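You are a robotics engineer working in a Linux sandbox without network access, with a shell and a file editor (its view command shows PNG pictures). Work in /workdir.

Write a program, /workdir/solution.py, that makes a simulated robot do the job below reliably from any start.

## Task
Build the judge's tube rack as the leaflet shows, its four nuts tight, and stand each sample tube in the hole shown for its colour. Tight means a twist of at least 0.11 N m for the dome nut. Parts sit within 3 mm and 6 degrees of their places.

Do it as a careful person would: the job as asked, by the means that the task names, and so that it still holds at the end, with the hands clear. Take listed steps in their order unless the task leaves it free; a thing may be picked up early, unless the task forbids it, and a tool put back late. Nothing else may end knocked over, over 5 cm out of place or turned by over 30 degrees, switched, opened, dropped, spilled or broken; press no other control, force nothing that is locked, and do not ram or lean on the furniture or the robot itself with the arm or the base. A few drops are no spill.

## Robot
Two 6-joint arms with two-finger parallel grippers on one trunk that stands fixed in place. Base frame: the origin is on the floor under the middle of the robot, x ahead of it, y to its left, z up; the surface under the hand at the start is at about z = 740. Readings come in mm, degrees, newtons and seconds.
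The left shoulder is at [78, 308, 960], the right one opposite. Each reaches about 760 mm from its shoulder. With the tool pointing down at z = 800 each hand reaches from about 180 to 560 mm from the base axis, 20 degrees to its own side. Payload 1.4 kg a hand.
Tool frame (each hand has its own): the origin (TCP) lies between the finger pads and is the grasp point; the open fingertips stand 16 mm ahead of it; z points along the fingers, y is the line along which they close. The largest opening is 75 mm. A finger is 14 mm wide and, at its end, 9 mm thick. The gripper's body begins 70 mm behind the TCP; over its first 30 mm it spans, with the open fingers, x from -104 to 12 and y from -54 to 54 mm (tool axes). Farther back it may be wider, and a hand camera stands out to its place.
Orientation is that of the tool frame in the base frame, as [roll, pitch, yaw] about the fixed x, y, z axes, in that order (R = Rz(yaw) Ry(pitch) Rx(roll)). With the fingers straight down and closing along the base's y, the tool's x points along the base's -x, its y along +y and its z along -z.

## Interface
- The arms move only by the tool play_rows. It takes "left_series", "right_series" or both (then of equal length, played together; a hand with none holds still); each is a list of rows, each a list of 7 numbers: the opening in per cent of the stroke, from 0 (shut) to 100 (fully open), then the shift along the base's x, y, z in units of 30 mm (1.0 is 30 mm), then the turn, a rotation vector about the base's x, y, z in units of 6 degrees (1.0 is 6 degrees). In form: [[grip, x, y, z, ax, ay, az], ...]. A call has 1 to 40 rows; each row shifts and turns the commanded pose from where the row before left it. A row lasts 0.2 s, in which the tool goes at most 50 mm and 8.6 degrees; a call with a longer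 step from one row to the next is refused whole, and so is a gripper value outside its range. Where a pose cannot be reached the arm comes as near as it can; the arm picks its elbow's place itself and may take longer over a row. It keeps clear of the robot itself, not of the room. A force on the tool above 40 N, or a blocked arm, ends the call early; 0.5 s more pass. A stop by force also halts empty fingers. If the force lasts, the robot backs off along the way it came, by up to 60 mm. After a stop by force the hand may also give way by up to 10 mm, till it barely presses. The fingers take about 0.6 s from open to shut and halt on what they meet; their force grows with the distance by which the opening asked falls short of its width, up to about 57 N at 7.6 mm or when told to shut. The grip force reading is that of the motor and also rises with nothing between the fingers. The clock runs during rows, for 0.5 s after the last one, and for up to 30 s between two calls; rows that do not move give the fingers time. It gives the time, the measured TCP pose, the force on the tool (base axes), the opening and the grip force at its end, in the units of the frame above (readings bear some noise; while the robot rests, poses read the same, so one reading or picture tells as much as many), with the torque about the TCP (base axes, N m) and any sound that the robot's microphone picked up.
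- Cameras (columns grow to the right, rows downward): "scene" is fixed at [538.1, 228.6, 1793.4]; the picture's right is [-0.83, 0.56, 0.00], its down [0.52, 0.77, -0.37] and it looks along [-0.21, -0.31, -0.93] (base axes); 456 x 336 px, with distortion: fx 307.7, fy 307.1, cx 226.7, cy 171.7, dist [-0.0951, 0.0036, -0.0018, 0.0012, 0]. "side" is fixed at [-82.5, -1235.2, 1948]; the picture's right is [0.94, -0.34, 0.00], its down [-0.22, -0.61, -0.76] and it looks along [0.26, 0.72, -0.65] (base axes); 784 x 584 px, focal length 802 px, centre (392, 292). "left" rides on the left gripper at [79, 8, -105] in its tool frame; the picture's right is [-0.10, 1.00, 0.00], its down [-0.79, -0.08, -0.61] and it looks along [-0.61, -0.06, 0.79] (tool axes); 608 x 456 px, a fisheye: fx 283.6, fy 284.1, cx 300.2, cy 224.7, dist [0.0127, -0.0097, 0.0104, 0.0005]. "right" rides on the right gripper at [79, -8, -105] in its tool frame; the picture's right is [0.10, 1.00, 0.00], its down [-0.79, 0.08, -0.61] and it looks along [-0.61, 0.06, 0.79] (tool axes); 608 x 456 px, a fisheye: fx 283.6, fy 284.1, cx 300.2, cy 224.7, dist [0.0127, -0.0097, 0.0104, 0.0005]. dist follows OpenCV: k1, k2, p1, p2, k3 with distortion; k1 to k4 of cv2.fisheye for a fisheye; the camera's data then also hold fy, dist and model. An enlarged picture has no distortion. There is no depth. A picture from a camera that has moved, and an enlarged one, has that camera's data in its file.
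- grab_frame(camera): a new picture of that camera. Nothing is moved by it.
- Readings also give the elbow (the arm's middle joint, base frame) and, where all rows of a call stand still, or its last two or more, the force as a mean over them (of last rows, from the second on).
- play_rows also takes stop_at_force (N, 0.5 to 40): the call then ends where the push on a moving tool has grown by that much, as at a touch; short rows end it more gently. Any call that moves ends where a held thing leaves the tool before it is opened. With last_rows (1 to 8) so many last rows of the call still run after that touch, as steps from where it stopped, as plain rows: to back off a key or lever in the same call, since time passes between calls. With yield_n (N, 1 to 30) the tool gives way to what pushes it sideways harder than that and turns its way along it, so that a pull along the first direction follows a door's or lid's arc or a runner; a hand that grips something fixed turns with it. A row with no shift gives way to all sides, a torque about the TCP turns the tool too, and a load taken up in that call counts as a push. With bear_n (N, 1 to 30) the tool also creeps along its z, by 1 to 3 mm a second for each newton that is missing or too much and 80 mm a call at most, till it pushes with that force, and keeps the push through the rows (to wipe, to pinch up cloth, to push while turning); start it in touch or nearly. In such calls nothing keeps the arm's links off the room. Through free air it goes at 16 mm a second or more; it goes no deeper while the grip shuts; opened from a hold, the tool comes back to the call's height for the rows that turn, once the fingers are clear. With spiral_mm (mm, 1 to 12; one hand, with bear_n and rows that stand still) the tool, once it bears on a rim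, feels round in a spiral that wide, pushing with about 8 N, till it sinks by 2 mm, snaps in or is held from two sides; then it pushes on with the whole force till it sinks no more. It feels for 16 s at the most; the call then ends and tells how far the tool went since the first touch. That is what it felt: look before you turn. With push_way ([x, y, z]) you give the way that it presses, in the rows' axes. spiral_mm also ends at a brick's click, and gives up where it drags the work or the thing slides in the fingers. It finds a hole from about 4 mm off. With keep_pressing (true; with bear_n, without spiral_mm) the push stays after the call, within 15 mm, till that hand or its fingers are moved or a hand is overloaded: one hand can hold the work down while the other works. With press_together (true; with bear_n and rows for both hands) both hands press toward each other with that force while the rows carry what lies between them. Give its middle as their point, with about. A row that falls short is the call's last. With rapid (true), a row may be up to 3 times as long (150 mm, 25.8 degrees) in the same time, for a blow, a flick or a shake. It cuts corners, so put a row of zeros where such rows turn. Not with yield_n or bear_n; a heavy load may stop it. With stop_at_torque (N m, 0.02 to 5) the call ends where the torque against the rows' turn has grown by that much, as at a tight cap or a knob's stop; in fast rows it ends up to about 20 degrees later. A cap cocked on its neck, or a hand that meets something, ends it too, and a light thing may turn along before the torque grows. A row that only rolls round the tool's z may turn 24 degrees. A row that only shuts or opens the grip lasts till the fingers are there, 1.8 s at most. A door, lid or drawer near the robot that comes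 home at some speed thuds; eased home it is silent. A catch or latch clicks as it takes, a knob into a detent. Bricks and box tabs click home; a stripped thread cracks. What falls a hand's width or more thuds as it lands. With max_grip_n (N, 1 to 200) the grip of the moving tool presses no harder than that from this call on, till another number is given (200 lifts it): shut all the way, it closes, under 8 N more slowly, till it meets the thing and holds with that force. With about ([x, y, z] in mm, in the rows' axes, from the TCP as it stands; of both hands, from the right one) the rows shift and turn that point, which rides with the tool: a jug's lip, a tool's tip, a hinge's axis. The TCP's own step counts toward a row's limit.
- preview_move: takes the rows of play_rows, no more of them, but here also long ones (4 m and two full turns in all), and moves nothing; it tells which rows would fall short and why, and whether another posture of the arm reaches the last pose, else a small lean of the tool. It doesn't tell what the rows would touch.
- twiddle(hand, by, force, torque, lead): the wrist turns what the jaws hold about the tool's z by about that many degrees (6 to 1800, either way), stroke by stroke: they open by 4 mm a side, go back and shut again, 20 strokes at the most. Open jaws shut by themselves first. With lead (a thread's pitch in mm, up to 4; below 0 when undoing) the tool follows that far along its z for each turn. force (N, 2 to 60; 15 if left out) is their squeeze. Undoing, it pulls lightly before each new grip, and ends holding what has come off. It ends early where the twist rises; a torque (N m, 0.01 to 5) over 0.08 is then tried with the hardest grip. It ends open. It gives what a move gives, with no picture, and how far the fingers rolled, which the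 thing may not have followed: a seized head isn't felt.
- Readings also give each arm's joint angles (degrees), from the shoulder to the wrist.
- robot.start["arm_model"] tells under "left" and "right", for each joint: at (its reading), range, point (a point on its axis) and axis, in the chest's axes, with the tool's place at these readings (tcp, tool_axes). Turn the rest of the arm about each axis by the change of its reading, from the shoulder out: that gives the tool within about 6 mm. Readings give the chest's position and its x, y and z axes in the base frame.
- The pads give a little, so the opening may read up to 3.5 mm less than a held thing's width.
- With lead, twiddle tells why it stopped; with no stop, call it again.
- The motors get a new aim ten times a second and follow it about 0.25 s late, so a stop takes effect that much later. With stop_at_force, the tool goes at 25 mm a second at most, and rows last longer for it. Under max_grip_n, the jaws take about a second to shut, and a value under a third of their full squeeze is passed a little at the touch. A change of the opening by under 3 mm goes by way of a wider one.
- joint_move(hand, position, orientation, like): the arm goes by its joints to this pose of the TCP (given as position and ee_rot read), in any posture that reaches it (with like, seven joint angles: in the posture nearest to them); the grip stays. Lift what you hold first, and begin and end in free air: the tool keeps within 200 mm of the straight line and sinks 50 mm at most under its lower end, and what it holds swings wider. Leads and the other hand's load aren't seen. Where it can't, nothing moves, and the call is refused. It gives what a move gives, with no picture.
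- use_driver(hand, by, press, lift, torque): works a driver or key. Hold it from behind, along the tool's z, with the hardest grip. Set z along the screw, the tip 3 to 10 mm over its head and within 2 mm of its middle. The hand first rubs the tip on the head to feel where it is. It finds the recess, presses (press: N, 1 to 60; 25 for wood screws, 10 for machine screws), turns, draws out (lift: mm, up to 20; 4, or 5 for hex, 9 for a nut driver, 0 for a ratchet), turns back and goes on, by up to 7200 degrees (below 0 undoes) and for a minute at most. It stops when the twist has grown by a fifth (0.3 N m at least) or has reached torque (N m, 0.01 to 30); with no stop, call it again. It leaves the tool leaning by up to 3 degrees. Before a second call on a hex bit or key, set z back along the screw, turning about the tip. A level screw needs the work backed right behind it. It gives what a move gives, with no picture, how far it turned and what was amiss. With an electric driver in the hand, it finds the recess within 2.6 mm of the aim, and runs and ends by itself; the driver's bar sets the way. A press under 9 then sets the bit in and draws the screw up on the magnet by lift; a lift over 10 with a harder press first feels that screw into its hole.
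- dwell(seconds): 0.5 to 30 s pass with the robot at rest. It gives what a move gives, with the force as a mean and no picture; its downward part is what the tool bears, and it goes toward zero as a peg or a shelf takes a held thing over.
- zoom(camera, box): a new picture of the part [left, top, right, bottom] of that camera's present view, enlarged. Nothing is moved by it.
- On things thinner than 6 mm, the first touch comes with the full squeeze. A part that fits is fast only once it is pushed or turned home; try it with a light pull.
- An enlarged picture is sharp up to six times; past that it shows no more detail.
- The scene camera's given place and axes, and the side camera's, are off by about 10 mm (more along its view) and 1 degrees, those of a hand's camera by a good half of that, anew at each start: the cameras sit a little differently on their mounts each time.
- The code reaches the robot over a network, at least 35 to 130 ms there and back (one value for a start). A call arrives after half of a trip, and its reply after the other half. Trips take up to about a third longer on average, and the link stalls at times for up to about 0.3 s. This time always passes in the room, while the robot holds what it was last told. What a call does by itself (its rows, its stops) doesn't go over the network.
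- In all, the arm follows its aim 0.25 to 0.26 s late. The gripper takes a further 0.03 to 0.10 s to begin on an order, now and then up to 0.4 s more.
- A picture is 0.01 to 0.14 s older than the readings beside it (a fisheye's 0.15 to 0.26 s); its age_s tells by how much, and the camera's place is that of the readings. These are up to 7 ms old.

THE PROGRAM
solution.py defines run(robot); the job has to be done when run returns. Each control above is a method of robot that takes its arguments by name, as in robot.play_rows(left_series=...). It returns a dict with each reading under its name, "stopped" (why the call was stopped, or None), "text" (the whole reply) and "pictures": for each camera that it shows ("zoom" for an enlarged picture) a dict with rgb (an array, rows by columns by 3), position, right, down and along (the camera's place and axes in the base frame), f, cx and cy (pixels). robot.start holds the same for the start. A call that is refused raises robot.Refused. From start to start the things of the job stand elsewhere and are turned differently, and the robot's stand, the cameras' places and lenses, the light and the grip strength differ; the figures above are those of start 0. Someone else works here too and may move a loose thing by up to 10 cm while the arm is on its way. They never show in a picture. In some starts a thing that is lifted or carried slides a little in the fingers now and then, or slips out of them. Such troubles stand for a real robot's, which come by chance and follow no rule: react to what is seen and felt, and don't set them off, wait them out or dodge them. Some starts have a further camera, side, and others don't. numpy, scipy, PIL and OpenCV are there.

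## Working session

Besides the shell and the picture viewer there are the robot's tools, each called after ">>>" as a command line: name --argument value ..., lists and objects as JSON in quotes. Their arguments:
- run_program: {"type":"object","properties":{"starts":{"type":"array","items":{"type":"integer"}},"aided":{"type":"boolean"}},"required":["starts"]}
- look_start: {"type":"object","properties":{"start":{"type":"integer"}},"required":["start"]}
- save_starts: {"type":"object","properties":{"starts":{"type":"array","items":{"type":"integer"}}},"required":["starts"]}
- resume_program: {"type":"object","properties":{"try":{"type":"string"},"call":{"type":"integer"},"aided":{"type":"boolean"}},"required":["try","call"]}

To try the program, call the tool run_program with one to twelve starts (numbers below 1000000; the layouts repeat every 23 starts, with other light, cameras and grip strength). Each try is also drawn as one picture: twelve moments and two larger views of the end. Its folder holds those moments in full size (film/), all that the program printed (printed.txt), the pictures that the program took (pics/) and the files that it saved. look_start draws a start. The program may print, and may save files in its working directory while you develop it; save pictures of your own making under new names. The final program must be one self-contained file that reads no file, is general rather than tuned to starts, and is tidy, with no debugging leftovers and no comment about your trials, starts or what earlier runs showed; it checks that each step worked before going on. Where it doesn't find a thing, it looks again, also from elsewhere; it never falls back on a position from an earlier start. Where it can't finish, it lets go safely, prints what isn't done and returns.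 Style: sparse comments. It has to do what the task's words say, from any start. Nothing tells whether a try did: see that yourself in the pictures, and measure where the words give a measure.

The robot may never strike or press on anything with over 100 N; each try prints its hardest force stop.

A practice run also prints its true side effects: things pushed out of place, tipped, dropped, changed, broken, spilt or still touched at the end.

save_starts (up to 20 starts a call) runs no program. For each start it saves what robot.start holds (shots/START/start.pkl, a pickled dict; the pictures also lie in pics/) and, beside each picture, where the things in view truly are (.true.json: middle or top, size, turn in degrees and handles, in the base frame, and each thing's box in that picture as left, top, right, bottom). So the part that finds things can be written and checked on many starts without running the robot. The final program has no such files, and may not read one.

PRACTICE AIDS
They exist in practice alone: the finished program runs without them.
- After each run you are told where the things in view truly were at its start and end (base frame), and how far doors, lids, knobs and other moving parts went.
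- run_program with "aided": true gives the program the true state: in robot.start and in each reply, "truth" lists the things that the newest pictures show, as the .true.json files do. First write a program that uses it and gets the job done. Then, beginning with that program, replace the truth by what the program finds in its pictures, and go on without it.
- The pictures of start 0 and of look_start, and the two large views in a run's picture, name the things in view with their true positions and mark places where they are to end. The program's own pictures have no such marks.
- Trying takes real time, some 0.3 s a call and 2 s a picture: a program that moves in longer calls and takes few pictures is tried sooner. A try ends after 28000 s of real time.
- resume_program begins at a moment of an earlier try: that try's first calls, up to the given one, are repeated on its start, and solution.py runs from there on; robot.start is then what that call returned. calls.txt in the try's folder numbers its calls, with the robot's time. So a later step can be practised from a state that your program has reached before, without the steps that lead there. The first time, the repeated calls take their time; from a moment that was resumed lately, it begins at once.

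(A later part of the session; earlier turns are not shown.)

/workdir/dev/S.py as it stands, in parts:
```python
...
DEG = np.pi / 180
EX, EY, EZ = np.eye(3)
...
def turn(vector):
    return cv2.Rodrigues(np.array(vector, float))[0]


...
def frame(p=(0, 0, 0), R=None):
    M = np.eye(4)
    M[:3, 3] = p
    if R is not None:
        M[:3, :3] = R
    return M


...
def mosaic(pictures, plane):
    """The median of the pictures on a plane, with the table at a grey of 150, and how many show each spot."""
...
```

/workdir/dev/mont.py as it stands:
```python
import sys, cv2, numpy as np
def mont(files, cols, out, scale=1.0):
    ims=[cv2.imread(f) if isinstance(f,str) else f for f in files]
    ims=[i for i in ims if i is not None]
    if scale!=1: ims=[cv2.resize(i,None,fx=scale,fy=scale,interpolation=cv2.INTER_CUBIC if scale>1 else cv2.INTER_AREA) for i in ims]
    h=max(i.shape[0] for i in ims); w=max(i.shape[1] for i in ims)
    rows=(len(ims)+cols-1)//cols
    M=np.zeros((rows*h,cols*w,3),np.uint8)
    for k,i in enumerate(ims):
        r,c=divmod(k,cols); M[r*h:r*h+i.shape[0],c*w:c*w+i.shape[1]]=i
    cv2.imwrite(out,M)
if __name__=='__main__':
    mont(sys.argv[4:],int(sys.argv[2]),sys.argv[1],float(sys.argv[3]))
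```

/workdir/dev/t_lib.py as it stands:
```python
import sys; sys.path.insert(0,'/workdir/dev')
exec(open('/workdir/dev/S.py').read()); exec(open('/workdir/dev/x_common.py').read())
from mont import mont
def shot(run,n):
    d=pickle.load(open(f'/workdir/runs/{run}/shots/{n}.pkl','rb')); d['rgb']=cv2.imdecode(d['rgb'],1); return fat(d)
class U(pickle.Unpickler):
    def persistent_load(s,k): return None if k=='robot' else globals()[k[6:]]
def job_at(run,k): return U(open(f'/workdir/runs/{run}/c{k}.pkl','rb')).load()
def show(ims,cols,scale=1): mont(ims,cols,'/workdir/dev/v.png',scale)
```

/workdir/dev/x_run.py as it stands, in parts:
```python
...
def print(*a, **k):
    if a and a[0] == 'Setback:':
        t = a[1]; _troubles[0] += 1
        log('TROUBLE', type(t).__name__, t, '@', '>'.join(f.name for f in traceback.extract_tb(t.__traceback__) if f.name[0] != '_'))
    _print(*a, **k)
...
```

>>> run_program --starts '[117,119,120,123,125,127,128,131,132,134,136,137]'

```text
start 117: the program ran to its end; ended at 2264 s after 1501 calls; force stops 0; side effects: none; picture: runs/041_start117/film.png
truly, at the start (base frame, mm): rack base middle [704.0, -208.0, 779.0], turned 99.0 degrees; short spacer middle [557.0, 101.0, 747.0], turned 135.0 degrees; long spacer middle [667.0, 78.0, 759.0], turned 98.0 degrees; short spacer middle [666.0, 162.0, 747.0], turned -160.0 degrees; long spacer middle [324.0, 288.0, 759.0], turned 6.0 degrees; short spacer middle [352.0, 11.0, 747.0], turned -111.0 degrees; long spacer middle [346.0, 255.0, 759.0], turned -90.0 degrees; short spacer middle [526.0, 366.0, 755.0], turned -92.0 degrees; long spacer middle [633.0, 267.0, 759.0], turned 50.0 degrees; holed acrylic plate middle [570.0, -11.0, 756.0],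 turned -102.0 degrees; holed acrylic plate middle [658.0, -30.0, 756.0], turned -102.0 degrees; blue-capped sample tube middle [454.0, -154.0, 802.0], turned -106.0 degrees; blue-capped sample tube middle [393.0, -184.0, 802.0], turned -106.0 degrees; green-capped sample tube middle [417.0, -97.0, 802.0], turned -106.0 degrees; green-capped sample tube middle [441.0, -197.0, 802.0], turned -106.0 degrees; yellow-capped sample tube middle [466.0, -110.0, 802.0], turned -106.0 degrees
truly, at the end (base frame, mm): rack base middle [401.0, 115.0, 779.0], turned 105.0 degrees; short spacer middle [393.0, 48.0, 758.0], turned -70.0 degrees; long spacer middle [667.0, 78.0, 759.0], turned 98.0 degrees; short spacer middle [360.0, 169.0, 758.0], turned 174.0 degrees; long spacer middle [324.0, 288.0, 759.0], turned 6.0 degrees; short spacer middle [396.0, 178.0, 758.0], turned 1.0 degrees; long spacer middle [346.0, 255.0, 759.0], turned -90.0 degrees; short spacer middle [429.0, 58.0, 758.0], turned -156.0 degrees; long spacer middle [633.0, 267.0, 759.0], turned 50.0 degrees; holed acrylic plate middle [394.0, 119.0, 794.0], turned -74.0 degrees; holed acrylic plate middle [660.0, -20.0, 756.0], turned -114.0 degrees; blue-capped sample tube middle [454.0, -154.0, 802.0], turned -106.0 degrees; blue-capped sample tube middle [393.0, -184.0, 802.0], turned -106.0 degrees; green-capped sample tube middle [417.0, -97.0, 802.0], turned -106.0 degrees; green-capped sample tube middle [441.0, -197.0, 802.0], turned -106.0 degrees; yellow-capped sample tube middle [466.0, -110.0, 802.0], turned -106.0 degrees
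Setback: the base or the leaflet is not to be seen
Setback: the base or the leaflet is not to be seen
Setback: a small part is not where it was
Setback: a plate is not in its place
Setback: the plate does not go in
Setback: the fingers met something on their way down
Setback: the plate does not go in
Setback: the plate does not go in
Setback: a plate cannot be brought to its place
Setback: the fingers met something on their way down
Setback: the plate does not go in
Setback: the plate does not go in
Setback: the plate does not go in
Not done: 4 of the long spacers
Not done: 2 of the plates
Not done: 4 of the tight nuts
Not done: 6 of the tubes

start 119: the program ran to its end; ended at 3111 s after 1567 calls; force stops 0; side effects: none; picture: runs/041_start119/film.png
truly, at the start (base frame, mm): rack base middle [450.0, -150.0, 779.0], turned 96.0 degrees; short spacer middle [496.0, 154.0, 755.0], turned -148.0 degrees; long spacer middle [516.0, 206.0, 767.0], turned -13.0 degrees; short spacer middle [765.0, 114.0, 747.0], turned -44.0 degrees; long spacer middle [540.0, 71.0, 759.0], turned 20.0 degrees; short spacer middle [468.0, -36.0, 747.0], turned 109.0 degrees; long spacer middle [673.0, 224.0, 759.0], turned -50.0 degrees; short spacer middle [534.0, 401.0, 747.0], turned -4.0 degrees; long spacer middle [490.0, 41.0, 759.0], turned -80.0 degrees; holed acrylic plate middle [614.0, -58.0, 756.0], turned -91.0 degrees; holed acrylic plate middle [704.0, -59.0, 756.0], turned -91.0 degrees; blue-capped sample tube middle [623.0, -305.0, 802.0], turned -78.0 degrees; blue-capped sample tube middle [583.0, -360.0, 802.0], turned -78.0 degrees; green-capped sample tube middle [565.0, -271.0, 802.0], turned -78.0 degrees; green-capped sample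 tube middle [632.0, -349.0, 802.0], turned -78.0 degrees; yellow-capped sample tube middle [614.0, -261.0, 802.0], turned -78.0 degrees
truly, at the end (base frame, mm): rack base middle [451.0, -150.0, 779.0], turned 94.0 degrees; short spacer middle [420.0, -89.0, 758.0], turned -125.0 degrees; long spacer middle [468.0, -213.0, 788.0], turned -81.0 degrees; short spacer middle [430.0, -216.0, 758.0], turned -66.0 degrees; long spacer middle [421.0, -90.0, 788.0], turned -8.0 degrees; short spacer middle [467.0, -212.0, 758.0], turned 81.0 degrees; long spacer middle [429.0, -216.0, 788.0], turned -106.0 degrees; short spacer middle [459.0, -86.0, 758.0], turned -43.0 degrees; long spacer middle [459.0, -87.0, 788.0], turned -95.0 degrees; holed acrylic plate middle [445.0, -151.0, 767.0], turned -86.0 degrees; holed acrylic plate middle [444.0, -151.0, 809.0], turned -87.0 degrees; blue-capped sample tube middle [432.0, -184.0, 807.0], turned -38.0 degrees; blue-capped sample tube middle [462.0, -182.0, 807.0], turned 44.0 degrees; green-capped sample tube middle [458.0, -152.0, 807.0], turned -36.0 degrees; green-capped sample tube middle [430.0, -152.0, 807.0], turned -75.0 degrees; yellow-capped sample tube middle [457.0, -119.0, 807.0], turned 14.0 degrees
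Setback: no short is to be had
Setback: a small part is not where it was

start 120: the program ran to its end; ended at 2508 s after 1352 calls; force stops 0; side effects: none; picture: runs/041_start120/film.png
truly, at the start (base frame, mm): rack base middle [405.0, -133.0, 779.0], turned -5.0 degrees; short spacer middle [560.0, -57.0, 747.0], turned 162.0 degrees; long spacer middle [335.0, 77.0, 759.0], turned -78.0 degrees; short spacer middle [357.0, 19.0, 747.0], turned 48.0 degrees; long spacer middle [717.0, 34.0, 759.0], turned 123.0 degrees; short spacer middle [348.0, 213.0, 747.0], turned -112.0 degrees; long spacer middle [532.0, 174.0, 767.0], turned -4.0 degrees; short spacer middle [644.0, 160.0, 747.0], turned -173.0 degrees; long spacer middle [524.0, -44.0, 759.0], turned 167.0 degrees; holed acrylic plate middle [575.0, -196.0, 756.0], turned -110.0 degrees; holed acrylic plate middle [660.0, -227.0, 756.0], turned -110.0 degrees; blue-capped sample tube middle [454.0, -282.0, 802.0], turned -97.0 degrees; blue-capped sample tube middle [399.0, -321.0, 802.0], turned -97.0 degrees; green-capped sample tube middle [410.0, -232.0, 802.0], turned -97.0 degrees; green-capped sample tube middle [448.0, -327.0, 802.0], turned -97.0 degrees; yellow-capped sample tube middle [460.0, -238.0, 802.0], turned -97.0 degrees
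truly, at the end (base frame, mm): rack base middle [377.0, -100.0, 779.0], turned -40.0 degrees; short spacer middle [418.0, -151.0, 758.0], turned 163.0 degrees; long spacer middle [442.0, -121.0, 788.0], turned -107.0 degrees; short spacer middle [442.0, -121.0, 758.0], turned 28.0 degrees; long spacer middle [322.0, -70.0, 788.0], turned 54.0 degrees; short spacer middle [345.0, -40.0, 758.0], turned -81.0 degrees; long spacer middle [345.0, -41.0, 788.0], turned 44.0 degrees; short spacer middle [321.0, -70.0, 758.0], turned 111.0 degrees; long spacer middle [418.0, -151.0, 788.0], turned 168.0 degrees; holed acrylic plate middle [382.0, -95.0, 767.0], turned 140.0 degrees; holed acrylic plate middle [382.0, -96.0, 809.0], turned -40.0 degrees; blue-capped sample tube middle [347.0, -87.0, 807.0], turned -85.0 degrees; blue-capped sample tube middle [367.0, -63.0, 807.0], turned 42.0 degrees; green-capped sample tube middle [373.0, -108.0, 807.0], turned -86.0 degrees; green-capped sample tube middle [392.0, -85.0, 807.0], turned -7.0 degrees; yellow-capped sample tube middle [397.0, -128.0, 807.0], turned -48.0 degrees
Setback: the plate does not go in
Setback: a nut is not seen on its rod
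Setback: a nut cannot be brought to its place

start 123: the program ran to its end; ended at 1709 s after 774 calls; force stops 0; side effects: none; picture: runs/041_start123/film.png
truly, at the start (base frame, mm): rack base middle [335.0, 39.0, 779.0], turned -50.0 degrees; short spacer middle [470.0, 363.0, 755.0], turned 169.0 degrees; long spacer middle [568.0, 152.0, 759.0], turned -128.0 degrees; short spacer middle [293.0, 165.0, 747.0], turned -136.0 degrees; long spacer middle [260.0, 301.0, 759.0], turned -9.0 degrees; short spacer middle [373.0, 150.0, 747.0], turned -17.0 degrees; long spacer middle [467.0, 547.0, 759.0], turned 96.0 degrees; short spacer middle [234.0, 372.0, 747.0], turned 162.0 degrees; long spacer middle [350.0, 203.0, 759.0], turned 177.0 degrees; holed acrylic plate middle [477.0, 53.0, 756.0], turned -99.0 degrees; holed acrylic plate middle [566.0, 38.0, 756.0], turned -99.0 degrees; blue-capped sample tube middle [418.0, -169.0, 802.0], turned -80.0 degrees; blue-capped sample tube middle [377.0, -222.0, 802.0], turned -80.0 degrees; green-capped sample tube middle [361.0, -134.0, 802.0], turned -80.0 degrees; green-capped sample tube middle [427.0, -213.0, 802.0], turned -80.0 degrees; yellow-capped sample tube middle [410.0, -125.0, 802.0], turned -80.0 degrees
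truly, at the end (base frame, mm): rack base middle [335.0, 39.0, 779.0], turned -50.0 degrees; short spacer middle [470.0, 363.0, 755.0], turned 169.0 degrees; long spacer middle [568.0, 152.0, 759.0], turned -128.0 degrees; short spacer middle [396.0, 7.0, 758.0], turned 175.0 degrees; long spacer middle [260.0, 301.0, 759.0], turned -9.0 degrees; short spacer middle [366.0, -18.0, 758.0], turned -133.0 degrees; long spacer middle [467.0, 547.0, 759.0], turned 96.0 degrees; short spacer middle [315.0, 104.0, 758.0], turned 103.0 degrees; long spacer middle [350.0, 203.0, 759.0], turned 177.0 degrees; holed acrylic plate middle [477.0, 53.0, 756.0], turned -99.0 degrees; holed acrylic plate middle [566.0, 38.0, 756.0], turned -99.0 degrees; blue-capped sample tube middle [418.0, -169.0, 802.0], turned -80.0 degrees; blue-capped sample tube middle [377.0, -222.0, 802.0], turned -80.0 degrees; green-capped sample tube middle [361.0, -134.0, 802.0], turned -80.0 degrees; green-capped sample tube middle [427.0, -213.0, 802.0], turned -80.0 degrees; yellow-capped sample tube middle [410.0, -125.0, 802.0], turned -80.0 degrees
Setback: no short is to be had
Setback: no short is to be had
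Setback: no short is to be had
Setback: no short is to be had
Setback: no short is to be had
Setback: no short is to be had
Setback: no short is to be had
quit

start 125: the program ran to its end; ended at 1995 s after 1045 calls; force stops 0; side effects: none; picture: runs/041_start125/film.png
truly, at the start (base frame, mm): rack base middle [415.0, 47.0, 779.0], turned -94.0 degrees; short spacer middle [606.0, 254.0, 747.0], turned -2.0 degrees; long spacer middle [459.0, 438.0, 759.0], turned -141.0 degrees; short spacer middle [344.0, -12.0, 747.0], turned -15.0 degrees; long spacer middle [505.0, 366.0, 767.0], turned -158.0 degrees; short spacer middle [535.0, 65.0, 747.0], turned -77.0 degrees; long spacer middle [599.0, 213.0, 759.0], turned -116.0 degrees; short spacer middle [349.0, 131.0, 747.0], turned 146.0 degrees; long spacer middle [295.0, -38.0, 759.0], turned 80.0 degrees; holed acrylic plate middle [505.0, -57.0, 756.0], turned -88.0 degrees; holed acrylic plate middle [595.0, -53.0, 756.0], turned -88.0 degrees; blue-capped sample tube middle [399.0, -224.0, 802.0], turned -74.0 degrees; blue-capped sample tube middle [364.0, -281.0, 802.0], turned -74.0 degrees; green-capped sample tube middle [339.0, -195.0, 802.0], turned -74.0 degrees; green-capped sample tube middle [412.0, -267.0, 802.0], turned -74.0 degrees; yellow-capped sample tube middle [387.0, -181.0, 802.0], turned -74.0 degrees
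truly, at the end (base frame, mm): rack base middle [405.0, -11.0, 779.0], turned -89.0 degrees; short spacer middle [393.0, 51.0, 758.0], turned 110.0 degrees; long spacer middle [395.0, -75.0, 788.0], turned 55.0 degrees; short spacer middle [429.0, 52.0, 758.0], turned 90.0 degrees; long spacer middle [430.0, 53.0, 788.0], turned -178.0 degrees; short spacer middle [396.0, -75.0, 758.0], turned -63.0 degrees; long spacer middle [392.0, 51.0, 788.0], turned -157.0 degrees; short spacer middle [433.0, -74.0, 758.0], turned 108.0 degrees; long spacer middle [433.0, -74.0, 788.0], turned 58.0 degrees; holed acrylic plate middle [413.0, -11.0, 767.0], turned -89.0 degrees; holed acrylic plate middle [412.0, -11.0, 809.0], turned -89.0 degrees; blue-capped sample tube middle [397.0, 20.0, 807.0], turned -43.0 degrees; blue-capped sample tube middle [426.0, 20.0, 807.0], turned 18.0 degrees; green-capped sample tube middle [398.0, -13.0, 807.0], turned -162.0 degrees; green-capped sample tube middle [426.0, -11.0, 807.0], turned -2.0 degrees; yellow-capped sample tube middle [399.0, -44.0, 807.0], turned -92.0 degrees
Setback: a short is no longer where it was

start 127: the program ran to its end; ended at 2998 s after 1584 calls; force stops 0; side effects: none; picture: runs/041_start127/film.png
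truly, at the start (base frame, mm): rack base middle [476.0, -115.0, 779.0], turned -75.0 degrees; short spacer middle [723.0, 148.0, 747.0], turned -134.0 degrees; long spacer middle [416.0, 98.0, 759.0], turned 180.0 degrees; short spacer middle [395.0, 6.0, 747.0], turned -110.0 degrees; long spacer middle [440.0, 37.0, 759.0], turned -113.0 degrees; short spacer middle [652.0, 144.0, 747.0], turned 4.0 degrees; long spacer middle [599.0, 51.0, 767.0], turned 142.0 degrees; short spacer middle [738.0, 93.0, 747.0], turned 53.0 degrees; long spacer middle [680.0, -14.0, 759.0], turned -28.0 degrees; holed acrylic plate middle [642.0, -135.0, 756.0], turned -105.0 degrees; holed acrylic plate middle [729.0, -158.0, 756.0], turned -105.0 degrees; blue-capped sample tube middle [453.0, -375.0, 802.0], turned -97.0 degrees; blue-capped sample tube middle [397.0, -414.0, 802.0], turned -97.0 degrees; green-capped sample tube middle [408.0, -324.0, 802.0], turned -97.0 degrees; green-capped sample tube middle [447.0, -420.0, 802.0], turned -97.0 degrees; yellow-capped sample tube middle [458.0, -331.0, 802.0], turned -97.0 degrees
truly, at the end (base frame, mm): rack base middle [424.0, -164.0, 779.0], turned -84.0 degrees; short spacer middle [419.0, -228.0, 758.0], turned -106.0 degrees; long spacer middle [442.0, -99.0, 788.0], turned 157.0 degrees; short spacer middle [457.0, -224.0, 758.0], turned 149.0 degrees; long spacer middle [457.0, -224.0, 788.0], turned -146.0 degrees; short spacer middle [443.0, -99.0, 758.0], turned 8.0 degrees; long spacer middle [405.0, -103.0, 788.0], turned 104.0 degrees; short spacer middle [405.0, -102.0, 758.0], turned -97.0 degrees; long spacer middle [419.0, -228.0, 788.0], turned -50.0 degrees; holed acrylic plate middle [430.0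, -164.0, 767.0], turned -84.0 degrees; holed acrylic plate middle [431.0, -164.0, 809.0], turned -84.0 degrees; blue-capped sample tube middle [453.0, -375.0, 802.0], turned -97.0 degrees; blue-capped sample tube middle [397.0, -414.0, 802.0], turned -97.0 degrees; green-capped sample tube middle [408.0, -324.0, 802.0], turned -97.0 degrees; green-capped sample tube middle [447.0, -420.0, 802.0], turned -97.0 degrees; yellow-capped sample tube middle [458.0, -331.0, 802.0], turned -97.0 degrees
Setback: no short is to be had
Setback: no nut is to be had
Setback: no nut is to be had
Setback: no nut is to be had
quit

start 128: the program ran to its end; ended at 1925 s after 977 calls; force stops 0; side effects: none; picture: runs/041_start128/film.png
truly, at the start (base frame, mm): rack base middle [413.0, -125.0, 779.0], turned 29.0 degrees; short spacer middle [580.0, 342.0, 747.0], turned -29.0 degrees; long spacer middle [349.0, 263.0, 759.0], turned 144.0 degrees; short spacer middle [451.0, 63.0, 747.0], turned -107.0 degrees; long spacer middle [619.0, 256.0, 759.0], turned -130.0 degrees; short spacer middle [585.0, 85.0, 746.0], turned -1.0 degrees; long spacer middle [755.0, 36.0, 759.0], turned -52.0 degrees; short spacer middle [574.0, -227.0, 747.0], turned -10.0 degrees; long spacer middle [358.0, 205.0, 759.0], turned 117.0 degrees; holed acrylic plate middle [574.0, -20.0, 756.0], turned -97.0 degrees; holed acrylic plate middle [663.0, -30.0, 756.0], turned -97.0 degrees; blue-capped sample tube middle [468.0, -340.0, 802.0], turned -118.0 degrees; blue-capped sample tube middle [403.0, -357.0, 802.0], turned -118.0 degrees; green-capped sample tube middle [445.0, -277.0, 802.0], turned -118.0 degrees; green-capped sample tube middle [447.0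, -380.0, 802.0], turned -118.0 degrees; yellow-capped sample tube middle [490.0, -301.0, 802.0], turned -118.0 degrees
truly, at the end (base frame, mm): rack base middle [391.0, -109.0, 779.0], turned 95.0 degrees; short spacer middle [372.0, -174.0, 758.0], turned -92.0 degrees; long spacer middle [398.0, -45.0, 788.0], turned 111.0 degrees; short spacer middle [398.0, -45.0, 758.0], turned -42.0 degrees; long spacer middle [370.0, -174.0, 788.0], turned 178.0 degrees; short spacer middle [360.0, -48.0, 758.0], turned -123.0 degrees; long spacer middle [743.0, 42.0, 746.0], turned -121.0 degrees; short spacer middle [409.0, -171.0, 758.0], turned -17.0 degrees; long spacer middle [409.0, -171.0, 788.0], turned 95.0 degrees; holed acrylic plate middle [385.0, -110.0, 767.0], turned -85.0 degrees; holed acrylic plate middle [663.0, -31.0, 756.0], turned -97.0 degrees; blue-capped sample tube middle [468.0, -340.0, 802.0], turned -118.0 degrees; blue-capped sample tube middle [403.0, -357.0, 802.0], turned -118.0 degrees; green-capped sample tube middle [445.0, -277.0, 802.0], turned -118.0 degrees; green-capped sample tube middle [447.0, -380.0, 802.0], turned -118.0 degrees; yellow-capped sample tube middle [490.0, -301.0, 802.0], turned -118.0 degrees
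Setback: a long is out of reach
Setback: a long is out of reach
Setback: no long is to be had
Setback: no long is to be had
Setback: no long is to be had
quit

start 131: the program ran to its end; ended at 2009 s after 1189 calls; force stops 0; side effects: tr long on the floor; picture: runs/041_start131/film.png
truly, at the start (base frame, mm): rack base middle [665.0, -182.0, 779.0], turned 105.0 degrees; short spacer middle [473.0, -24.0, 747.0], turned -35.0 degrees; long spacer middle [335.0, 168.0, 759.0], turned -65.0 degrees; short spacer middle [495.0, 238.0, 755.0], turned 111.0 degrees; long spacer middle [412.0, 45.0, 759.0], turned -11.0 degrees; short spacer middle [489.0, 381.0, 755.0], turned -72.0 degrees; long spacer middle [617.0, 289.0, 759.0], turned -151.0 degrees; short spacer middle [656.0, 250.0, 747.0], turned -131.0 degrees; long spacer middle [400.0, 112.0, 759.0], turned -30.0 degrees; holed acrylic plate middle [586.0, 65.0, 756.0], turned -100.0 degrees; holed acrylic plate middle [675.0, 50.0, 756.0], turned -100.0 degrees; blue-capped sample tube middle [445.0, -223.0, 802.0], turned -101.0 degrees; blue-capped sample tube middle [387.0, -257.0, 802.0], turned -101.0 degrees; green-capped sample tube middle [405.0, -169.0, 802.0], turned -101.0 degrees; green-capped sample tube middle [436.0, -267.0, 802.0], turned -101.0 degrees; yellow-capped sample tube middle [454.0, -178.0, 802.0], turned -101.0 degrees
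truly, at the end (base frame, mm): rack base middle [395.0, -405.0, 779.0], turned 80.0 degrees; short spacer middle [417.0, -345.0, 758.0], turned -58.0 degrees; long spacer middle [218.0, -326.0, 6.0], turned 42.0 degrees; long spacer middle [416.0, -345.0, 788.0], turned -64.0 degrees; short spacer middle [359.0, -463.0, 758.0], turned 151.0 degrees; long spacer middle [380.0, -339.0, 788.0], turned 162.0 degrees; short spacer middle [395.0, -469.0, 758.0], turned 86.0 degrees; long spacer middle [396.0, -470.0, 788.0], turned -91.0 degrees; holed acrylic plate middle [428.0, -14.0, 742.0], turned 177.0 degrees; holed acrylic plate middle [387.0, -405.0, 767.0], turned -100.0 degrees; blue-capped sample tube middle [445.0, -223.0, 802.0], turned -101.0 degrees; blue-capped sample tube middle [387.0, -257.0, 802.0], turned -101.0 degrees; green-capped sample tube middle [405.0, -169.0, 802.0], turned -101.0 degrees; green-capped sample tube middle [436.0, -267.0, 802.0], turned -101.0 degrees; yellow-capped sample tube middle [454.0, -178.0, 802.0], turned -101.0 degrees; red-capped sample tube middle [396.0, -213.0, 802.0], turned -101.0 degrees
Setback: a base slipped out of the fingers
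Setback: the base or the leaflet is not to be seen
Setback: a long is not in its place
Setback: no long is to be had
Setback: no long is to be had
Setback: no long is to be had
Setback: no long is to be had
quit

start 132: the program ran to its end; ended at 2161 s after 1136 calls; force stops 0; side effects: none; picture: runs/041_start132/film.png
truly, at the start (base frame, mm): rack base middle [361.0, -53.0, 779.0], turned -105.0 degrees; short spacer middle [299.0, 333.0, 747.0], turned 57.0 degrees; long spacer middle [655.0, 89.0, 759.0], turned -28.0 degrees; short spacer middle [455.0, 169.0, 755.0], turned -119.0 degrees; long spacer middle [284.0, 234.0, 759.0], turned 126.0 degrees; short spacer middle [614.0, 273.0, 747.0], turned -119.0 degrees; long spacer middle [536.0, 101.0, 759.0], turned -108.0 degrees; short spacer middle [667.0, 127.0, 747.0], turned 93.0 degrees; long spacer middle [437.0, 320.0, 746.0], turned 167.0 degrees; holed acrylic plate middle [494.0, -21.0, 756.0], turned -103.0 degrees; holed acrylic plate middle [582.0, -41.0, 756.0], turned -103.0 degrees; blue-capped sample tube middle [463.0, -285.0, 802.0], turned -62.0 degrees; blue-capped sample tube middle [440.0, -348.0, 802.0], turned -62.0 degrees; green-capped sample tube middle [398.0, -268.0, 802.0], turned -62.0 degrees; green-capped sample tube middle [484.0, -325.0, 802.0], turned -62.0 degrees; yellow-capped sample tube middle [442.0, -245.0, 802.0], turned -62.0 degrees
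truly, at the end (base frame, mm): rack base middle [363.0, -53.0, 779.0], turned -108.0 degrees; short spacer middle [408.0, -1.0, 758.0], turned 18.0 degrees; long spacer middle [371.0, 11.0, 788.0], turned -40.0 degrees; short spacer middle [372.0, 11.0, 758.0], turned 101.0 degrees; long spacer middle [408.0, -1.0, 788.0], turned 141.0 degrees; short spacer middle [368.0, -121.0, 758.0], turned -130.0 degrees; long spacer middle [368.0, -120.0, 788.0], turned -116.0 degrees; short spacer middle [332.0, -109.0, 758.0], turned 30.0 degrees; long spacer middle [332.0, -109.0, 788.0], turned 45.0 degrees; holed acrylic plate middle [371.0, -55.0, 767.0], turned -108.0 degrees; holed acrylic plate middle [370.0, -56.0, 809.0], turned -108.0 degrees; blue-capped sample tube middle [366.0, -21.0, 807.0], turned -10.0 degrees; blue-capped sample tube middle [395.0, -30.0, 807.0], turned 6.0 degrees; green-capped sample tube middle [355.0, -52.0, 807.0], turned -3.0 degrees; green-capped sample tube middle [385.0, -61.0, 807.0], turned -13.0 degrees; yellow-capped sample tube middle [347.0, -83.0, 807.0], turned -40.0 degrees
Setback: the base is not where it was

start 134: the program ran to its end; ended at 1794 s after 929 calls; force stops 0; side effects: none; picture: runs/041_start134/film.png
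truly, at the start (base frame, mm): rack base middle [349.0, -119.0, 779.0], turned 97.0 degrees; short spacer middle [591.0, 242.0, 747.0], turned -27.0 degrees; long spacer middle [375.0, 118.0, 759.0], turned 163.0 degrees; short spacer middle [448.0, 261.0, 747.0], turned 111.0 degrees; long spacer middle [582.0, 296.0, 759.0], turned -179.0 degrees; short spacer middle [414.0, 102.0, 747.0], turned -171.0 degrees; long spacer middle [397.0, 508.0, 759.0], turned 76.0 degrees; short spacer middle [611.0, 390.0, 747.0], turned 112.0 degrees; long spacer middle [424.0, 165.0, 759.0], turned 64.0 degrees; holed acrylic plate middle [555.0, 8.0, 756.0], turned -74.0 degrees; holed acrylic plate middle [641.0, 33.0, 756.0], turned -74.0 degrees; blue-capped sample tube middle [531.0, -195.0, 802.0], turned -114.0 degrees; blue-capped sample tube middle [467.0, -216.0, 802.0], turned -114.0 degrees; green-capped sample tube middle [503.0, -134.0, 802.0], turned -114.0 degrees; green-capped sample tube middle [513.0, -236.0, 802.0], turned -114.0 degrees; yellow-capped sample tube middle [549.0, -154.0, 802.0], turned -114.0 degrees
truly, at the end (base frame, mm): rack base middle [363.0, -103.0, 779.0], turned 101.0 degrees; short spacer middle [350.0, -170.0, 758.0], turned -58.0 degrees; long spacer middle [367.0, -175.0, 774.0], turned 116.0 degrees; short spacer middle [326.0, -47.0, 758.0], turned -14.0 degrees; long spacer middle [350.0, -170.0, 788.0], turned 121.0 degrees; short spacer middle [387.0, -163.0, 758.0], turned -51.0 degrees; long spacer middle [363.0, -39.0, 788.0], turned 16.0 degrees; short spacer middle [362.0, -39.0, 758.0], turned 118.0 degrees; long spacer middle [387.0, -163.0, 799.0], turned 56.0 degrees; holed acrylic plate middle [356.0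, -104.0, 767.0], turned -79.0 degrees; holed acrylic plate middle [641.0, 33.0, 756.0], turned -74.0 degrees; blue-capped sample tube middle [531.0, -195.0, 802.0], turned -114.0 degrees; blue-capped sample tube middle [467.0, -216.0, 802.0], turned -114.0 degrees; green-capped sample tube middle [503.0, -134.0, 802.0], turned -114.0 degrees; green-capped sample tube middle [513.0, -236.0, 802.0], turned -114.0 degrees; yellow-capped sample tube middle [549.0, -154.0, 802.0], turned -114.0 degrees
Setback: no long is to be had
Setback: no long is to be had
Setback: no long is to be had
Setback: no long is to be had
Setback: no long is to be had
Setback: no long is to be had
Setback: no long is to be had
quit

start 136: the program ran to its end; ended at 2014 s after 1075 calls; force stops 0; side effects: none; picture: runs/041_start136/film.png
truly, at the start (base frame, mm): rack base middle [326.0, -66.0, 779.0], turned 56.0 degrees; short spacer middle [653.0, 257.0, 747.0], turned -110.0 degrees; long spacer middle [417.0, 290.0, 767.0], turned -90.0 degrees; short spacer middle [336.0, 200.0, 747.0], turned -1.0 degrees; long spacer middle [277.0, 317.0, 759.0], turned -122.0 degrees; short spacer middle [577.0, 220.0, 747.0], turned 121.0 degrees; long spacer middle [425.0, 75.0, 759.0], turned 170.0 degrees; short spacer middle [652.0, 128.0, 747.0], turned -86.0 degrees; long spacer middle [515.0, -93.0, 759.0], turned -66.0 degrees; holed acrylic plate middle [510.0, 28.0, 756.0], turned -102.0 degrees; holed acrylic plate middle [598.0, 9.0, 756.0], turned -102.0 degrees; blue-capped sample tube middle [499.0, -204.0, 802.0], turned -99.0 degrees; blue-capped sample tube middle [443.0, -241.0, 802.0], turned -99.0 degrees; green-capped sample tube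 middle [456.0, -152.0, 802.0], turned -99.0 degrees; green-capped sample tube middle [492.0, -248.0, 802.0], turned -99.0 degrees; yellow-capped sample tube middle [506.0, -159.0, 802.0], turned -99.0 degrees
truly, at the end (base frame, mm): rack base middle [326.0, -66.0, 779.0], turned 53.0 degrees; short spacer middle [299.0, -124.0, 758.0], turned -149.0 degrees; long spacer middle [298.0, -124.0, 788.0], turned -162.0 degrees; short spacer middle [374.0, -23.0, 758.0], turned -69.0 degrees; long spacer middle [268.0, -101.0, 788.0], turned 140.0 degrees; short spacer middle [352.0, 1.0, 758.0], turned 85.0 degrees; long spacer middle [344.0, -1.0, 788.0], turned -135.0 degrees; short spacer middle [268.0, -101.0, 758.0], turned -57.0 degrees; long spacer middle [373.0, -24.0, 788.0], turned -117.0 degrees; holed acrylic plate middle [321.0, -62.0, 767.0], turned -127.0 degrees; holed acrylic plate middle [321.0, -63.0, 809.0], turned -127.0 degrees; blue-capped sample tube middle [289.0, -80.0, 807.0], turned -113.0 degrees; blue-capped sample tube middle [314.0, -97.0, 807.0], turned -56.0 degrees; green-capped sample tube middle [333.0, -72.0, 807.0], turned -137.0 degrees; green-capped sample tube middle [310.0, -55.0, 807.0], turned 95.0 degrees; yellow-capped sample tube middle [352.0, -46.0, 807.0], turned -96.0 degrees
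Setback: a nut is not seen on its rod

start 137: the program ran to its end; ended at 2168 s after 1145 calls; force stops 0; side effects: none; picture: runs/041_start137/film.png
truly, at the start (base frame, mm): rack base middle [620.0, -152.0, 779.0], turned -164.0 degrees; short spacer middle [642.0, 131.0, 747.0], turned 106.0 degrees; long spacer middle [431.0, 241.0, 767.0], turned -166.0 degrees; short spacer middle [571.0, 114.0, 747.0], turned 77.0 degrees; long spacer middle [441.0, 70.0, 759.0], turned -17.0 degrees; short spacer middle [691.0, 56.0, 747.0], turned 39.0 degrees; long spacer middle [428.0, -11.0, 759.0], turned -70.0 degrees; short spacer middle [468.0, -77.0, 747.0], turned -92.0 degrees; long spacer middle [281.0, 246.0, 759.0], turned 135.0 degrees; holed acrylic plate middle [520.0, 5.0, 756.0], turned -90.0 degrees; holed acrylic plate middle [610.0, 5.0, 756.0], turned -90.0 degrees; blue-capped sample tube middle [457.0, -184.0, 802.0], turned -68.0 degrees; blue-capped sample tube middle [428.0, -244.0, 802.0], turned -68.0 degrees; green-capped sample tube middle [394.0, -161.0, 802.0], turned -68.0 degrees; green-capped sample tube middle [474.0, -225.0, 802.0], turned -68.0 degrees; yellow-capped sample tube middle [440.0, -142.0, 802.0], turned -68.0 degrees
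truly, at the end (base frame, mm): rack base middle [351.0, -26.0, 779.0], turned -102.0 degrees; short spacer middle [353.0, 37.0, 758.0], turned -105.0 degrees; long spacer middle [364.0, -93.0, 788.0], turned -150.0 degrees; short spacer middle [364.0, -93.0, 758.0], turned 12.0 degrees; long spacer middle [390.0, 30.0, 788.0], turned -28.0 degrees; short spacer middle [327.0, -86.0, 758.0], turned -174.0 degrees; long spacer middle [327.0, -86.0, 788.0], turned 139.0 degrees; short spacer middle [389.0, 30.0, 758.0], turned -100.0 degrees; long spacer middle [353.0, 38.0, 788.0], turned 4.0 degrees; holed acrylic plate middle [357.0, -28.0, 767.0], turned -102.0 degrees; holed acrylic plate middle [359.0, -28.0, 809.0], turned -102.0 degrees; blue-capped sample tube middle [352.0, 5.0, 807.0], turned -9.0 degrees; blue-capped sample tube middle [379.0, 1.0, 807.0], turned 23.0 degrees; green-capped sample tube middle [344.0, -26.0, 807.0], turned 21.0 degrees; green-capped sample tube middle [372.0, -31.0, 807.0], turned -9.0 degrees; yellow-capped sample tube middle [339.0, -58.0, 807.0], turned -57.0 degrees
```

```bash
cd /workdir; cat dev/lg.sh; grep -H "END" runs/041*/log.txt; for s in 117; do echo == $s; grep -E "PLAN|TROUBLE|SURVEY|PECK|CRASH" runs/041_start$s/log.txt | cut -c1-210 | head -90; done
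```

```text
# lg.sh RUN START [from to] [pattern]: events of a log
awk -v a=${3:-0} -v b=${4:-99999} '$1>=a && $1<=b' /workdir/runs/$1_start$2/log.txt | grep -E "${5:-PLAN|TROUBLE|SURVEY|TEXT|CRASH|Error}" | sed -E 's/ +/ /g; s/\[ /[/g; s/\. / /g; s/\.\]/]/g; s/-0 /0 /g' | cut -c1-${W:-150}
runs/041_start117/log.txt: 2264 END calls 1501 cpu 275 wall 3915
runs/041_start119/log.txt: 3110 END calls 1567 cpu 441 wall 6040
runs/041_start120/log.txt: 2508 END calls 1352 cpu 277 wall 4913
runs/041_start123/log.txt: 1708 END calls 774 cpu 609 wall 3085
runs/041_start125/log.txt: 1995 END calls 1045 cpu 194 wall 4443
runs/041_start127/log.txt: 2998 END calls 1584 cpu 519 wall 5670
runs/041_start128/log.txt: 1925 END calls 977 cpu 536 wall 3257
runs/041_start131/log.txt: 2009 END calls 1189 cpu 409 wall 3383
runs/041_start132/log.txt: 2161 END calls 1136 cpu 218 wall 4615
runs/041_start134/log.txt: 1794 END calls 929 cpu 429 wall 3091
runs/041_start136/log.txt: 2014 END calls 1075 cpu 183 wall 4488
runs/041_start137/log.txt: 2168 END calls 1145 cpu 216 wall 4714
== 117
   94 SURVEY [0] None None  | 
   94 TROUBLE Lost the base or the leaflet is not to be seen @ work>advance>look_over
  192 SURVEY [28] None None  | 
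  192 TROUBLE Lost the base or the leaflet is not to be seen @ work>advance>look_over
  286 SURVEY [56] (True, array([ 686., -216.,  751.]), 99) ['blue', 'blue', 'green', 'green', 'yellow', 'red'] p100(559,-15) p100(648,-34) t87(452,-112) t87(380,-186) t87(392,-142) t86(440,-156) t85(404,-99) t8
  361 PLAN base   [ 686. -216.  751.] right lean 45  cost 4.9 ->  [382. 110. 751.] drop 0
  405 PLAN short   [516. 363. 748.] left lean 0  cost 0.4 -> rack [-63. -19.   0.] drop 0
  452 PECK short -7.6 aside 1.9
  459 PLAN short   [339.  11. 740.] left lean 0  cost 0.2 -> rack [ 63. -19.   0.] drop 0
  467 TROUBLE Lost a small part is not where it was @ work>advance>add>move>pick>reach_for>examine>examine_part
  566 SURVEY [95] (np.True_, array([374., 112., 751.]), 103) ['blue', 'blue', 'green', 'green', 'yellow', 'red'] p100(559,-12) p100(648,-34) t87(380,-186) t86(392,-142) t84(428,-200) t84(441,-157) t84(453,-112)
  630 PLAN short   [309. 104. 740.] left lean 0  cost 0.3 -> rack [ 63. -19.   0.] drop 0
  664 PECK short -8.2 aside 0.6
  671 PLAN short   [546. 103. 740.] left lean 15  cost 0.8 -> rack [-63.  19.   0.] drop 0
  707 PECK short -7.5 aside 0.2
  714 PLAN short   [654. 162. 740.] left lean 36  cost 3.7 ->  [340. -30. 740.] drop 0
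  749 PLAN short   [340. -29. 740.] left lean 0  cost 0.6 -> rack [63. 19.  0.] drop 0
  786 PECK short -6.2 aside 1.4
  792 PLAN plate   [559. -12. 758.] right lean 30  cost 1.5 -> rack [ 0.  0. 18.] drop 0
  840 PECK plate -4.4 aside 1.9
  846 PECK plate -4.5 aside 1.4
  853 PECK plate -4.5 aside 1.6
  859 PECK plate -4.8 aside 1.7
  866 PECK plate -6.5 aside 0.3
  900 TROUBLE Lost a plate is not in its place @ work>advance>confirm
 1001 SURVEY [157] (np.True_, array([374., 111., 751.]), 102) ['blue', 'blue', 'green', 'green', 'yellow', 'red'] p100(647,-30) t87(392,-142) t86(452,-112) t86(440,-156) t85(380,-186) t85(404,-99) t82(428,-200)
 1001 PLAN plate   [647. -30. 758.] right lean 45  cost 3.6 -> rack [ 0.  0. 18.] drop 0
 1067 PECK plate -0.4 aside 3.6
 1072 PECK plate -0.6 aside 2.3
 1078 PECK plate -1.7 aside 0.6
 1085 PECK plate -0.6 aside 3.3
 1092 PECK plate 0.3 aside 7.0
 1111 PECK plate 1.2 aside 7.3
 1117 PECK plate 0.9 aside 7.5
 1124 PECK plate 1.3 aside 5.7
 1131 PECK plate 1.3 aside 5.1
 1137 PECK plate 0.5 aside 8.0
 1155 PECK plate 1.4 aside 4.9
 1162 PECK plate 1.1 aside 2.8
 1170 PECK plate 6.2 aside 10.5
 1176 PECK plate -1.9 aside 2.9
 1183 PECK plate -2.6 aside 3.2
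 1185 TROUBLE Trouble the plate does not go in @ work>advance>add>move>thread_on>seek
 1202 PLAN plate   [645. -31. 758.] right lean 52  cost 3.6 -> rack [ 0.  0. 18.] drop 0
 1217 TROUBLE Trouble the fingers met something on their way down @ work>advance>add>move>pick>reach_for
 1219 PLAN plate   [645. -33. 759.] left lean 45  cost 4.4 -> rack [ 0.  0. 18.] drop 0
 1234 PLAN plate   [656. -28. 759.] left lean 52  cost 3.5 -> rack [ 0.  0. 18.] drop 0
 1268 PECK plate 0.3 aside 9.3
 1275 PECK plate -0.0 aside 9.5
 1281 PECK plate 0.4 aside 9.2
 1288 PECK plate 0.3 aside 7.5
 1294 PECK plate 0.2 aside 11.6
 1312 PECK plate 4.5 aside 10.8
 1319 PECK plate 3.2 aside 11.1
 1326 PECK plate 3.9 aside 11.5
 1334 PECK plate 4.4 aside 10.4
 1341 PECK plate 4.0 aside 10.7
 1360 PECK plate 3.2 aside 9.6
 1366 PECK plate 1.4 aside 5.9
 1373 PECK plate 8.6 aside 14.4
 1380 PECK plate 2.1 aside 5.2
 1388 PECK plate 7.0 aside 11.8
 1389 TROUBLE Trouble the plate does not go in @ work>advance>add>move>thread_on>seek
 1406 PLAN plate   [658. -33. 762.] left lean 52  cost 3.2 -> rack [ 0.  0. 18.] drop 0
 1410 PLAN plate   [653. -30. 759.] left lean 52  cost 4.5 -> rack [ 0.  0. 18.] drop 0
 1447 PECK plate 1.2 aside 8.2
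 1453 PECK plate 1.2 aside 6.1
 1460 PECK plate 2.2 aside 8.6
 1467 PECK plate 1.7 aside 8.5
 1474 PECK plate 1.9 aside 10.3
 1490 PECK plate 0.1 aside 8.5
 1497 PECK plate 0.3 aside 5.9
 1503 PECK plate 0.8 aside 8.9
 1509 PECK plate 0.9 aside 8.1
 1516 PECK plate 0.7 aside 8.5
 1535 PECK plate 1.8 aside 5.9
 1542 PECK plate 0.7 aside 7.8
 1549 PECK plate 4.2 aside 7.6
 1556 PECK plate 2.0 aside 6.2
 1563 PECK plate 3.2 aside 9.0
 1564 TROUBLE Trouble the plate does not go in @ work>advance>add>move>thread_on>seek
 1581 PLAN plate   [652. -26. 759.] right lean 52  cost 3.6 -> rack [ 0.  0. 18.] drop 0
 1581 TROUBLE Lost a plate cannot be brought to its place @ work>advance>add>move
 1676 SURVEY [216] (np.True_, array([380., 112., 751.]), 103) ['blue', 'blue', 'green', 'green', 'yellow', 'red'] p100(650,-32) t87(392,-142) t86(380,-186) t85(441,-157) t84(453,-112) t84(429,-200) t76(404,-98)
 1676 PLAN plate   [650. -32. 758.] right lean 52  cost 4.9 -> rack [ 0.  0. 18.] drop 0
 1719 TROUBLE Trouble the fingers met something on their way down @ work>advance>add>move>pick>reach_for
 1720 PLAN plate   [648. -29. 759.] right lean 45  cost 4.9 -> rack [ 0.  0. 18.] drop 0
 1724 PLAN plate   [652. -26. 758.] right lean 52  cost 4.3 -> rack [ 0.  0. 18.] drop 0
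 1758 PECK plate -0.8 aside 5.6
 1764 PECK plate -0.0 aside 5.6
```

View /workdir/runs/041_start125/film.png

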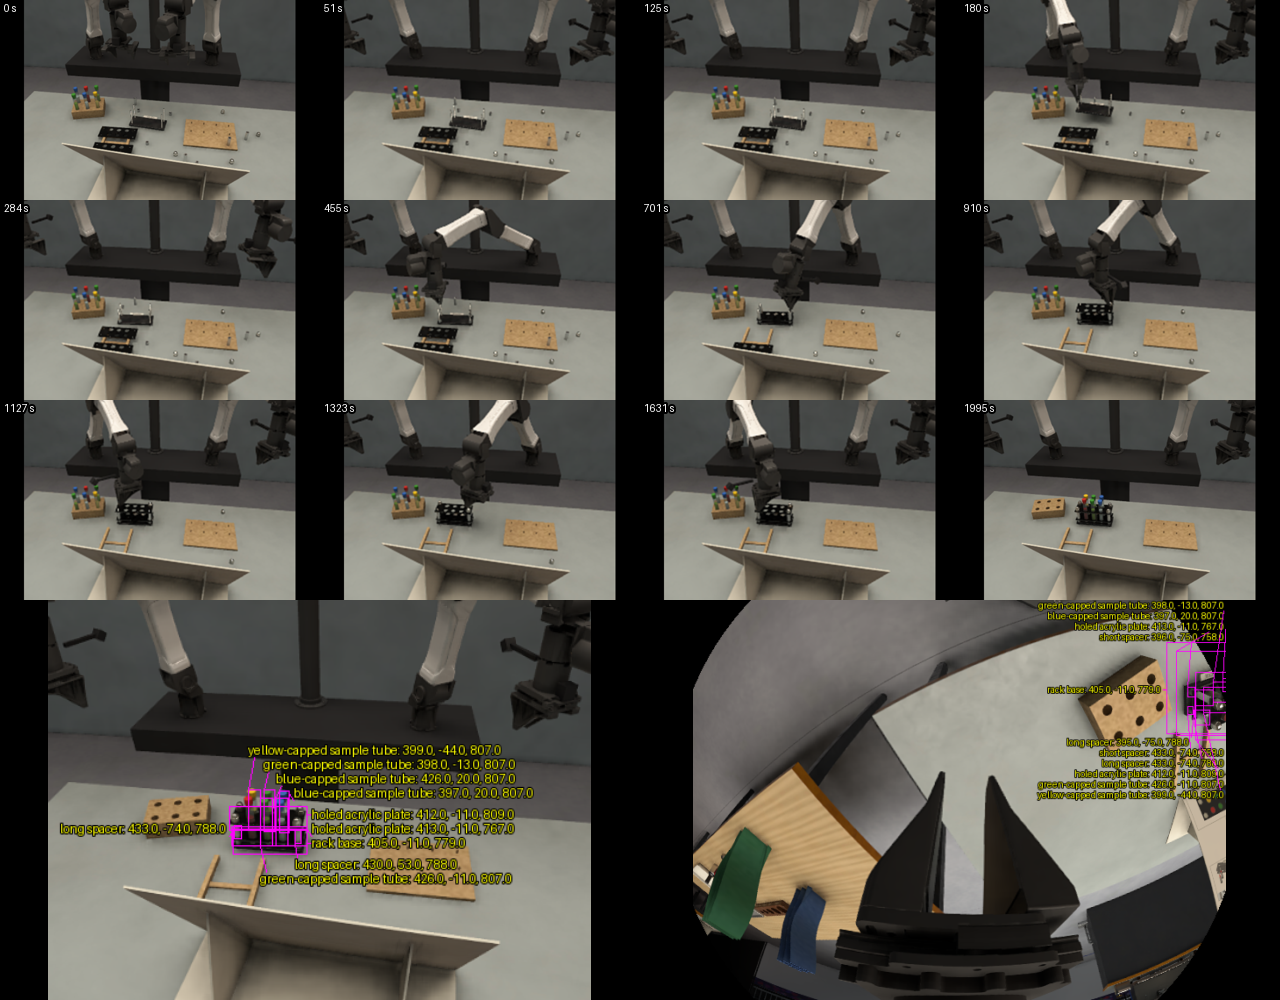

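```bash
cd /workdir; ls runs/041_start125/ runs/041_start125/film | head -60; grep -n "def read_map" -A32 src/f_find.py; grep -n "HOLES\b.*=\|^RODS\|def label_outline" -A3 src/*.py | head -40
```

```text
runs/041_start125/:
c1.pkl
c10.pkl
c11.pkl
c12.pkl
c13.pkl
c14.pkl
c15.pkl
c16.pkl
c17.pkl
c18.pkl
c19.pkl
c2.pkl
c20.pkl
c21.pkl
c22.pkl
c23.pkl
c24.pkl
c25.pkl
c26.pkl
c27.pkl
c28.pkl
c29.pkl
c3.pkl
c30.pkl
c31.pkl
c4.pkl
c5.pkl
c6.pkl
c7.pkl
c8.pkl
c9.pkl
calls.txt
film
film.png
fits
log.txt
pics
printed.txt
shots
solution.py

runs/041_start125/film:
00_0s.png
01_51s.png
02_125s.png
03_180s.png
04_284s.png
05_455s.png
06_701s.png
07_910s.png
08_1127s.png
09_1323s.png
10_1631s.png
11_1995s.png
91:def read_map(pictures, leaflet):
92-    """The colour that the leaflet shows for each hole, or None."""
93-    plane = leaflet @ frame(R=turn(-EY * 66 * DEG)) @ frame((-200, 0, 0))
94-    scores = colour_scores(mosaic(pictures, plane)[0])
95-    dots = grid(np.arange(230, 285, 2), np.arange(-170, -60, 2), (0,))[:, None] + HOLES[:, [1, 0, 2]] * (1, -1, 0)
96-    values = np.array([map_values(score, dots.reshape(-1, 3)).reshape(-1, 6) for score in scores.values()])
97-    values = values[:, values.max(0).sum(1).argmax()]
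98-    return [list(scores)[k] for k in values.argmax(0)] if values.max(0).min() > 0.25 else None
99-
100-
101-def best_views(pictures, point, count, size=14):
102-    around = point + grid((-size, size), (-size, size), (0, 2 * size))
103-    showing = [p for p in pictures if p.shows(p.project(around)).all()]
104-    return sorted(showing, key=lambda p: norm(p.pose[:3, 3] - point))[:count]
105-
106-
107-def vote(pictures, pose, outline, reach):
108-    """Shifts an outline over the ground to where the pictures together bear it out best. Returns how well, and there."""
109-    if not pictures:
110-        return 0.0, pose
111-    shifts, total = grid(*[np.arange(-reach, reach + 0.1, 1.25)] * 2, (0,)), []
112-    for picture in pictures:
113-        rows = seen_from(picture, pose, outline)
114-        uv, normals = lay_over(picture, pose, rows)
115-        middle = apply(pose, rows[:, :3].mean(0))
116-        moved = uv + (picture.project(middle + shifts) - picture.project(middle))[:, None]
117-        blur = 0.8 if picture.lens is not None else max(1, round(0.4 * picture.scale(middle)))
118-        scores = agreement(picture.slopes(blur), moved, normals, rows[:, 9]).mean(1)
119-        total.append((scores + cv2.dilate(scores.reshape(round(len(shifts) ** 0.5), -1), np.ones((3, 3))).ravel()) / 2)
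120-    total = np.sort(total, 0)[len(total) // 4:].mean(0)
121-    return total.max(), shifted(pose, shifts[total.argmax()])
122-
123-
src/b_vision.py:148:RODS = grid((-63.0, 63.0), (-19.0, 19.0), (0.0,))
src/b_vision.py:149:HOLES = grid((-32.0, 0.0, 32.0), (-14.5, 14.5), (0.0,))
src/b_vision.py-150-PEGS = grid((-50.0, 0.0), (-75.0, -25.0, 25.0, 75.0), (0.0,))
src/b_vision.py-151-BOARD_TOP, BASE_TOP, PLATE_TOP, ROD_TIP = TABLE + 8, TABLE + 11, TABLE + 18, 68.0
src/b_vision.py-152-SLAB = rectangle_edge(74, 29, 0, 1)
--
src/b_vision.py:188:def label_outline(camera):
src/b_vision.py-189-    rows = line_edge((-29, -29, -2), (29, -29, -2), EY, -1, 2)
src/b_vision.py-190-    if camera[1] > -29:
src/b_vision.py-191-        rows[:, 2] = 0
--
src/g_scene.py:205:        return self.colours[norm(HOLES - hole, axis=1).argmin()]
src/g_scene.py-206-
src/g_scene.py-207-    def take_in_parts(self, pictures, known):
src/g_scene.py-208-        """Finds spacers and nuts. Those that are not clearly seen, nor known from a close look, are kept as leads."""
```

View /workdir/dev/leaf23.png

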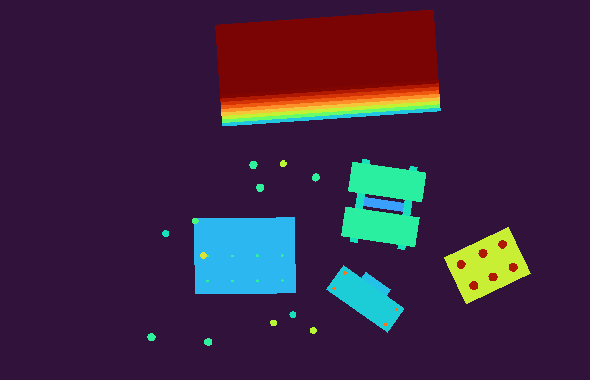

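```bash
cd /workdir/dev; cat > t_tmp.py <<'E'
from t_lib import *
run='041_start125'
job=job_at(run,3); sc=job.scene
pics=[shot(run,n) for n in range(28)]
plane = sc.leaflet @ frame(R=turn(-EY * 66 * DEG)) @ frame((-200, 0, 0))
v=mosaic(pics,plane)[0]
print(v.shape,v.dtype, sc.colours)
import os,glob
last=sorted(int(os.path.basename(f)[:-4]) for f in glob.glob(f'/workdir/runs/{run}/shots/*.pkl'))
print(last[-3:])
ims=[np.uint8(v)]
cv2.imwrite('/workdir/dev/m.png',cv2.resize(np.uint8(v)[:,:,::-1],None,fx=1.5,fy=1.5))
f=cv2.imread(f'/workdir/runs/{run}/film/11_1995s.png'); print(f.shape)
h,w=f.shape[:2]
cv2.imwrite('/workdir/dev/v.png',cv2.resize(f[int(h*.4):int(h*.7),int(w*.3):int(w*.6)],None,fx=4,fy=4,interpolation=cv2.INTER_CUBIC))
E
python3 t_tmp.py
```

```text
(496, 868, 3) uint8 ['blue', 'blue', 'green', 'green', 'yellow', 'red']
[170, 171, 172]
(400, 640, 3)
```

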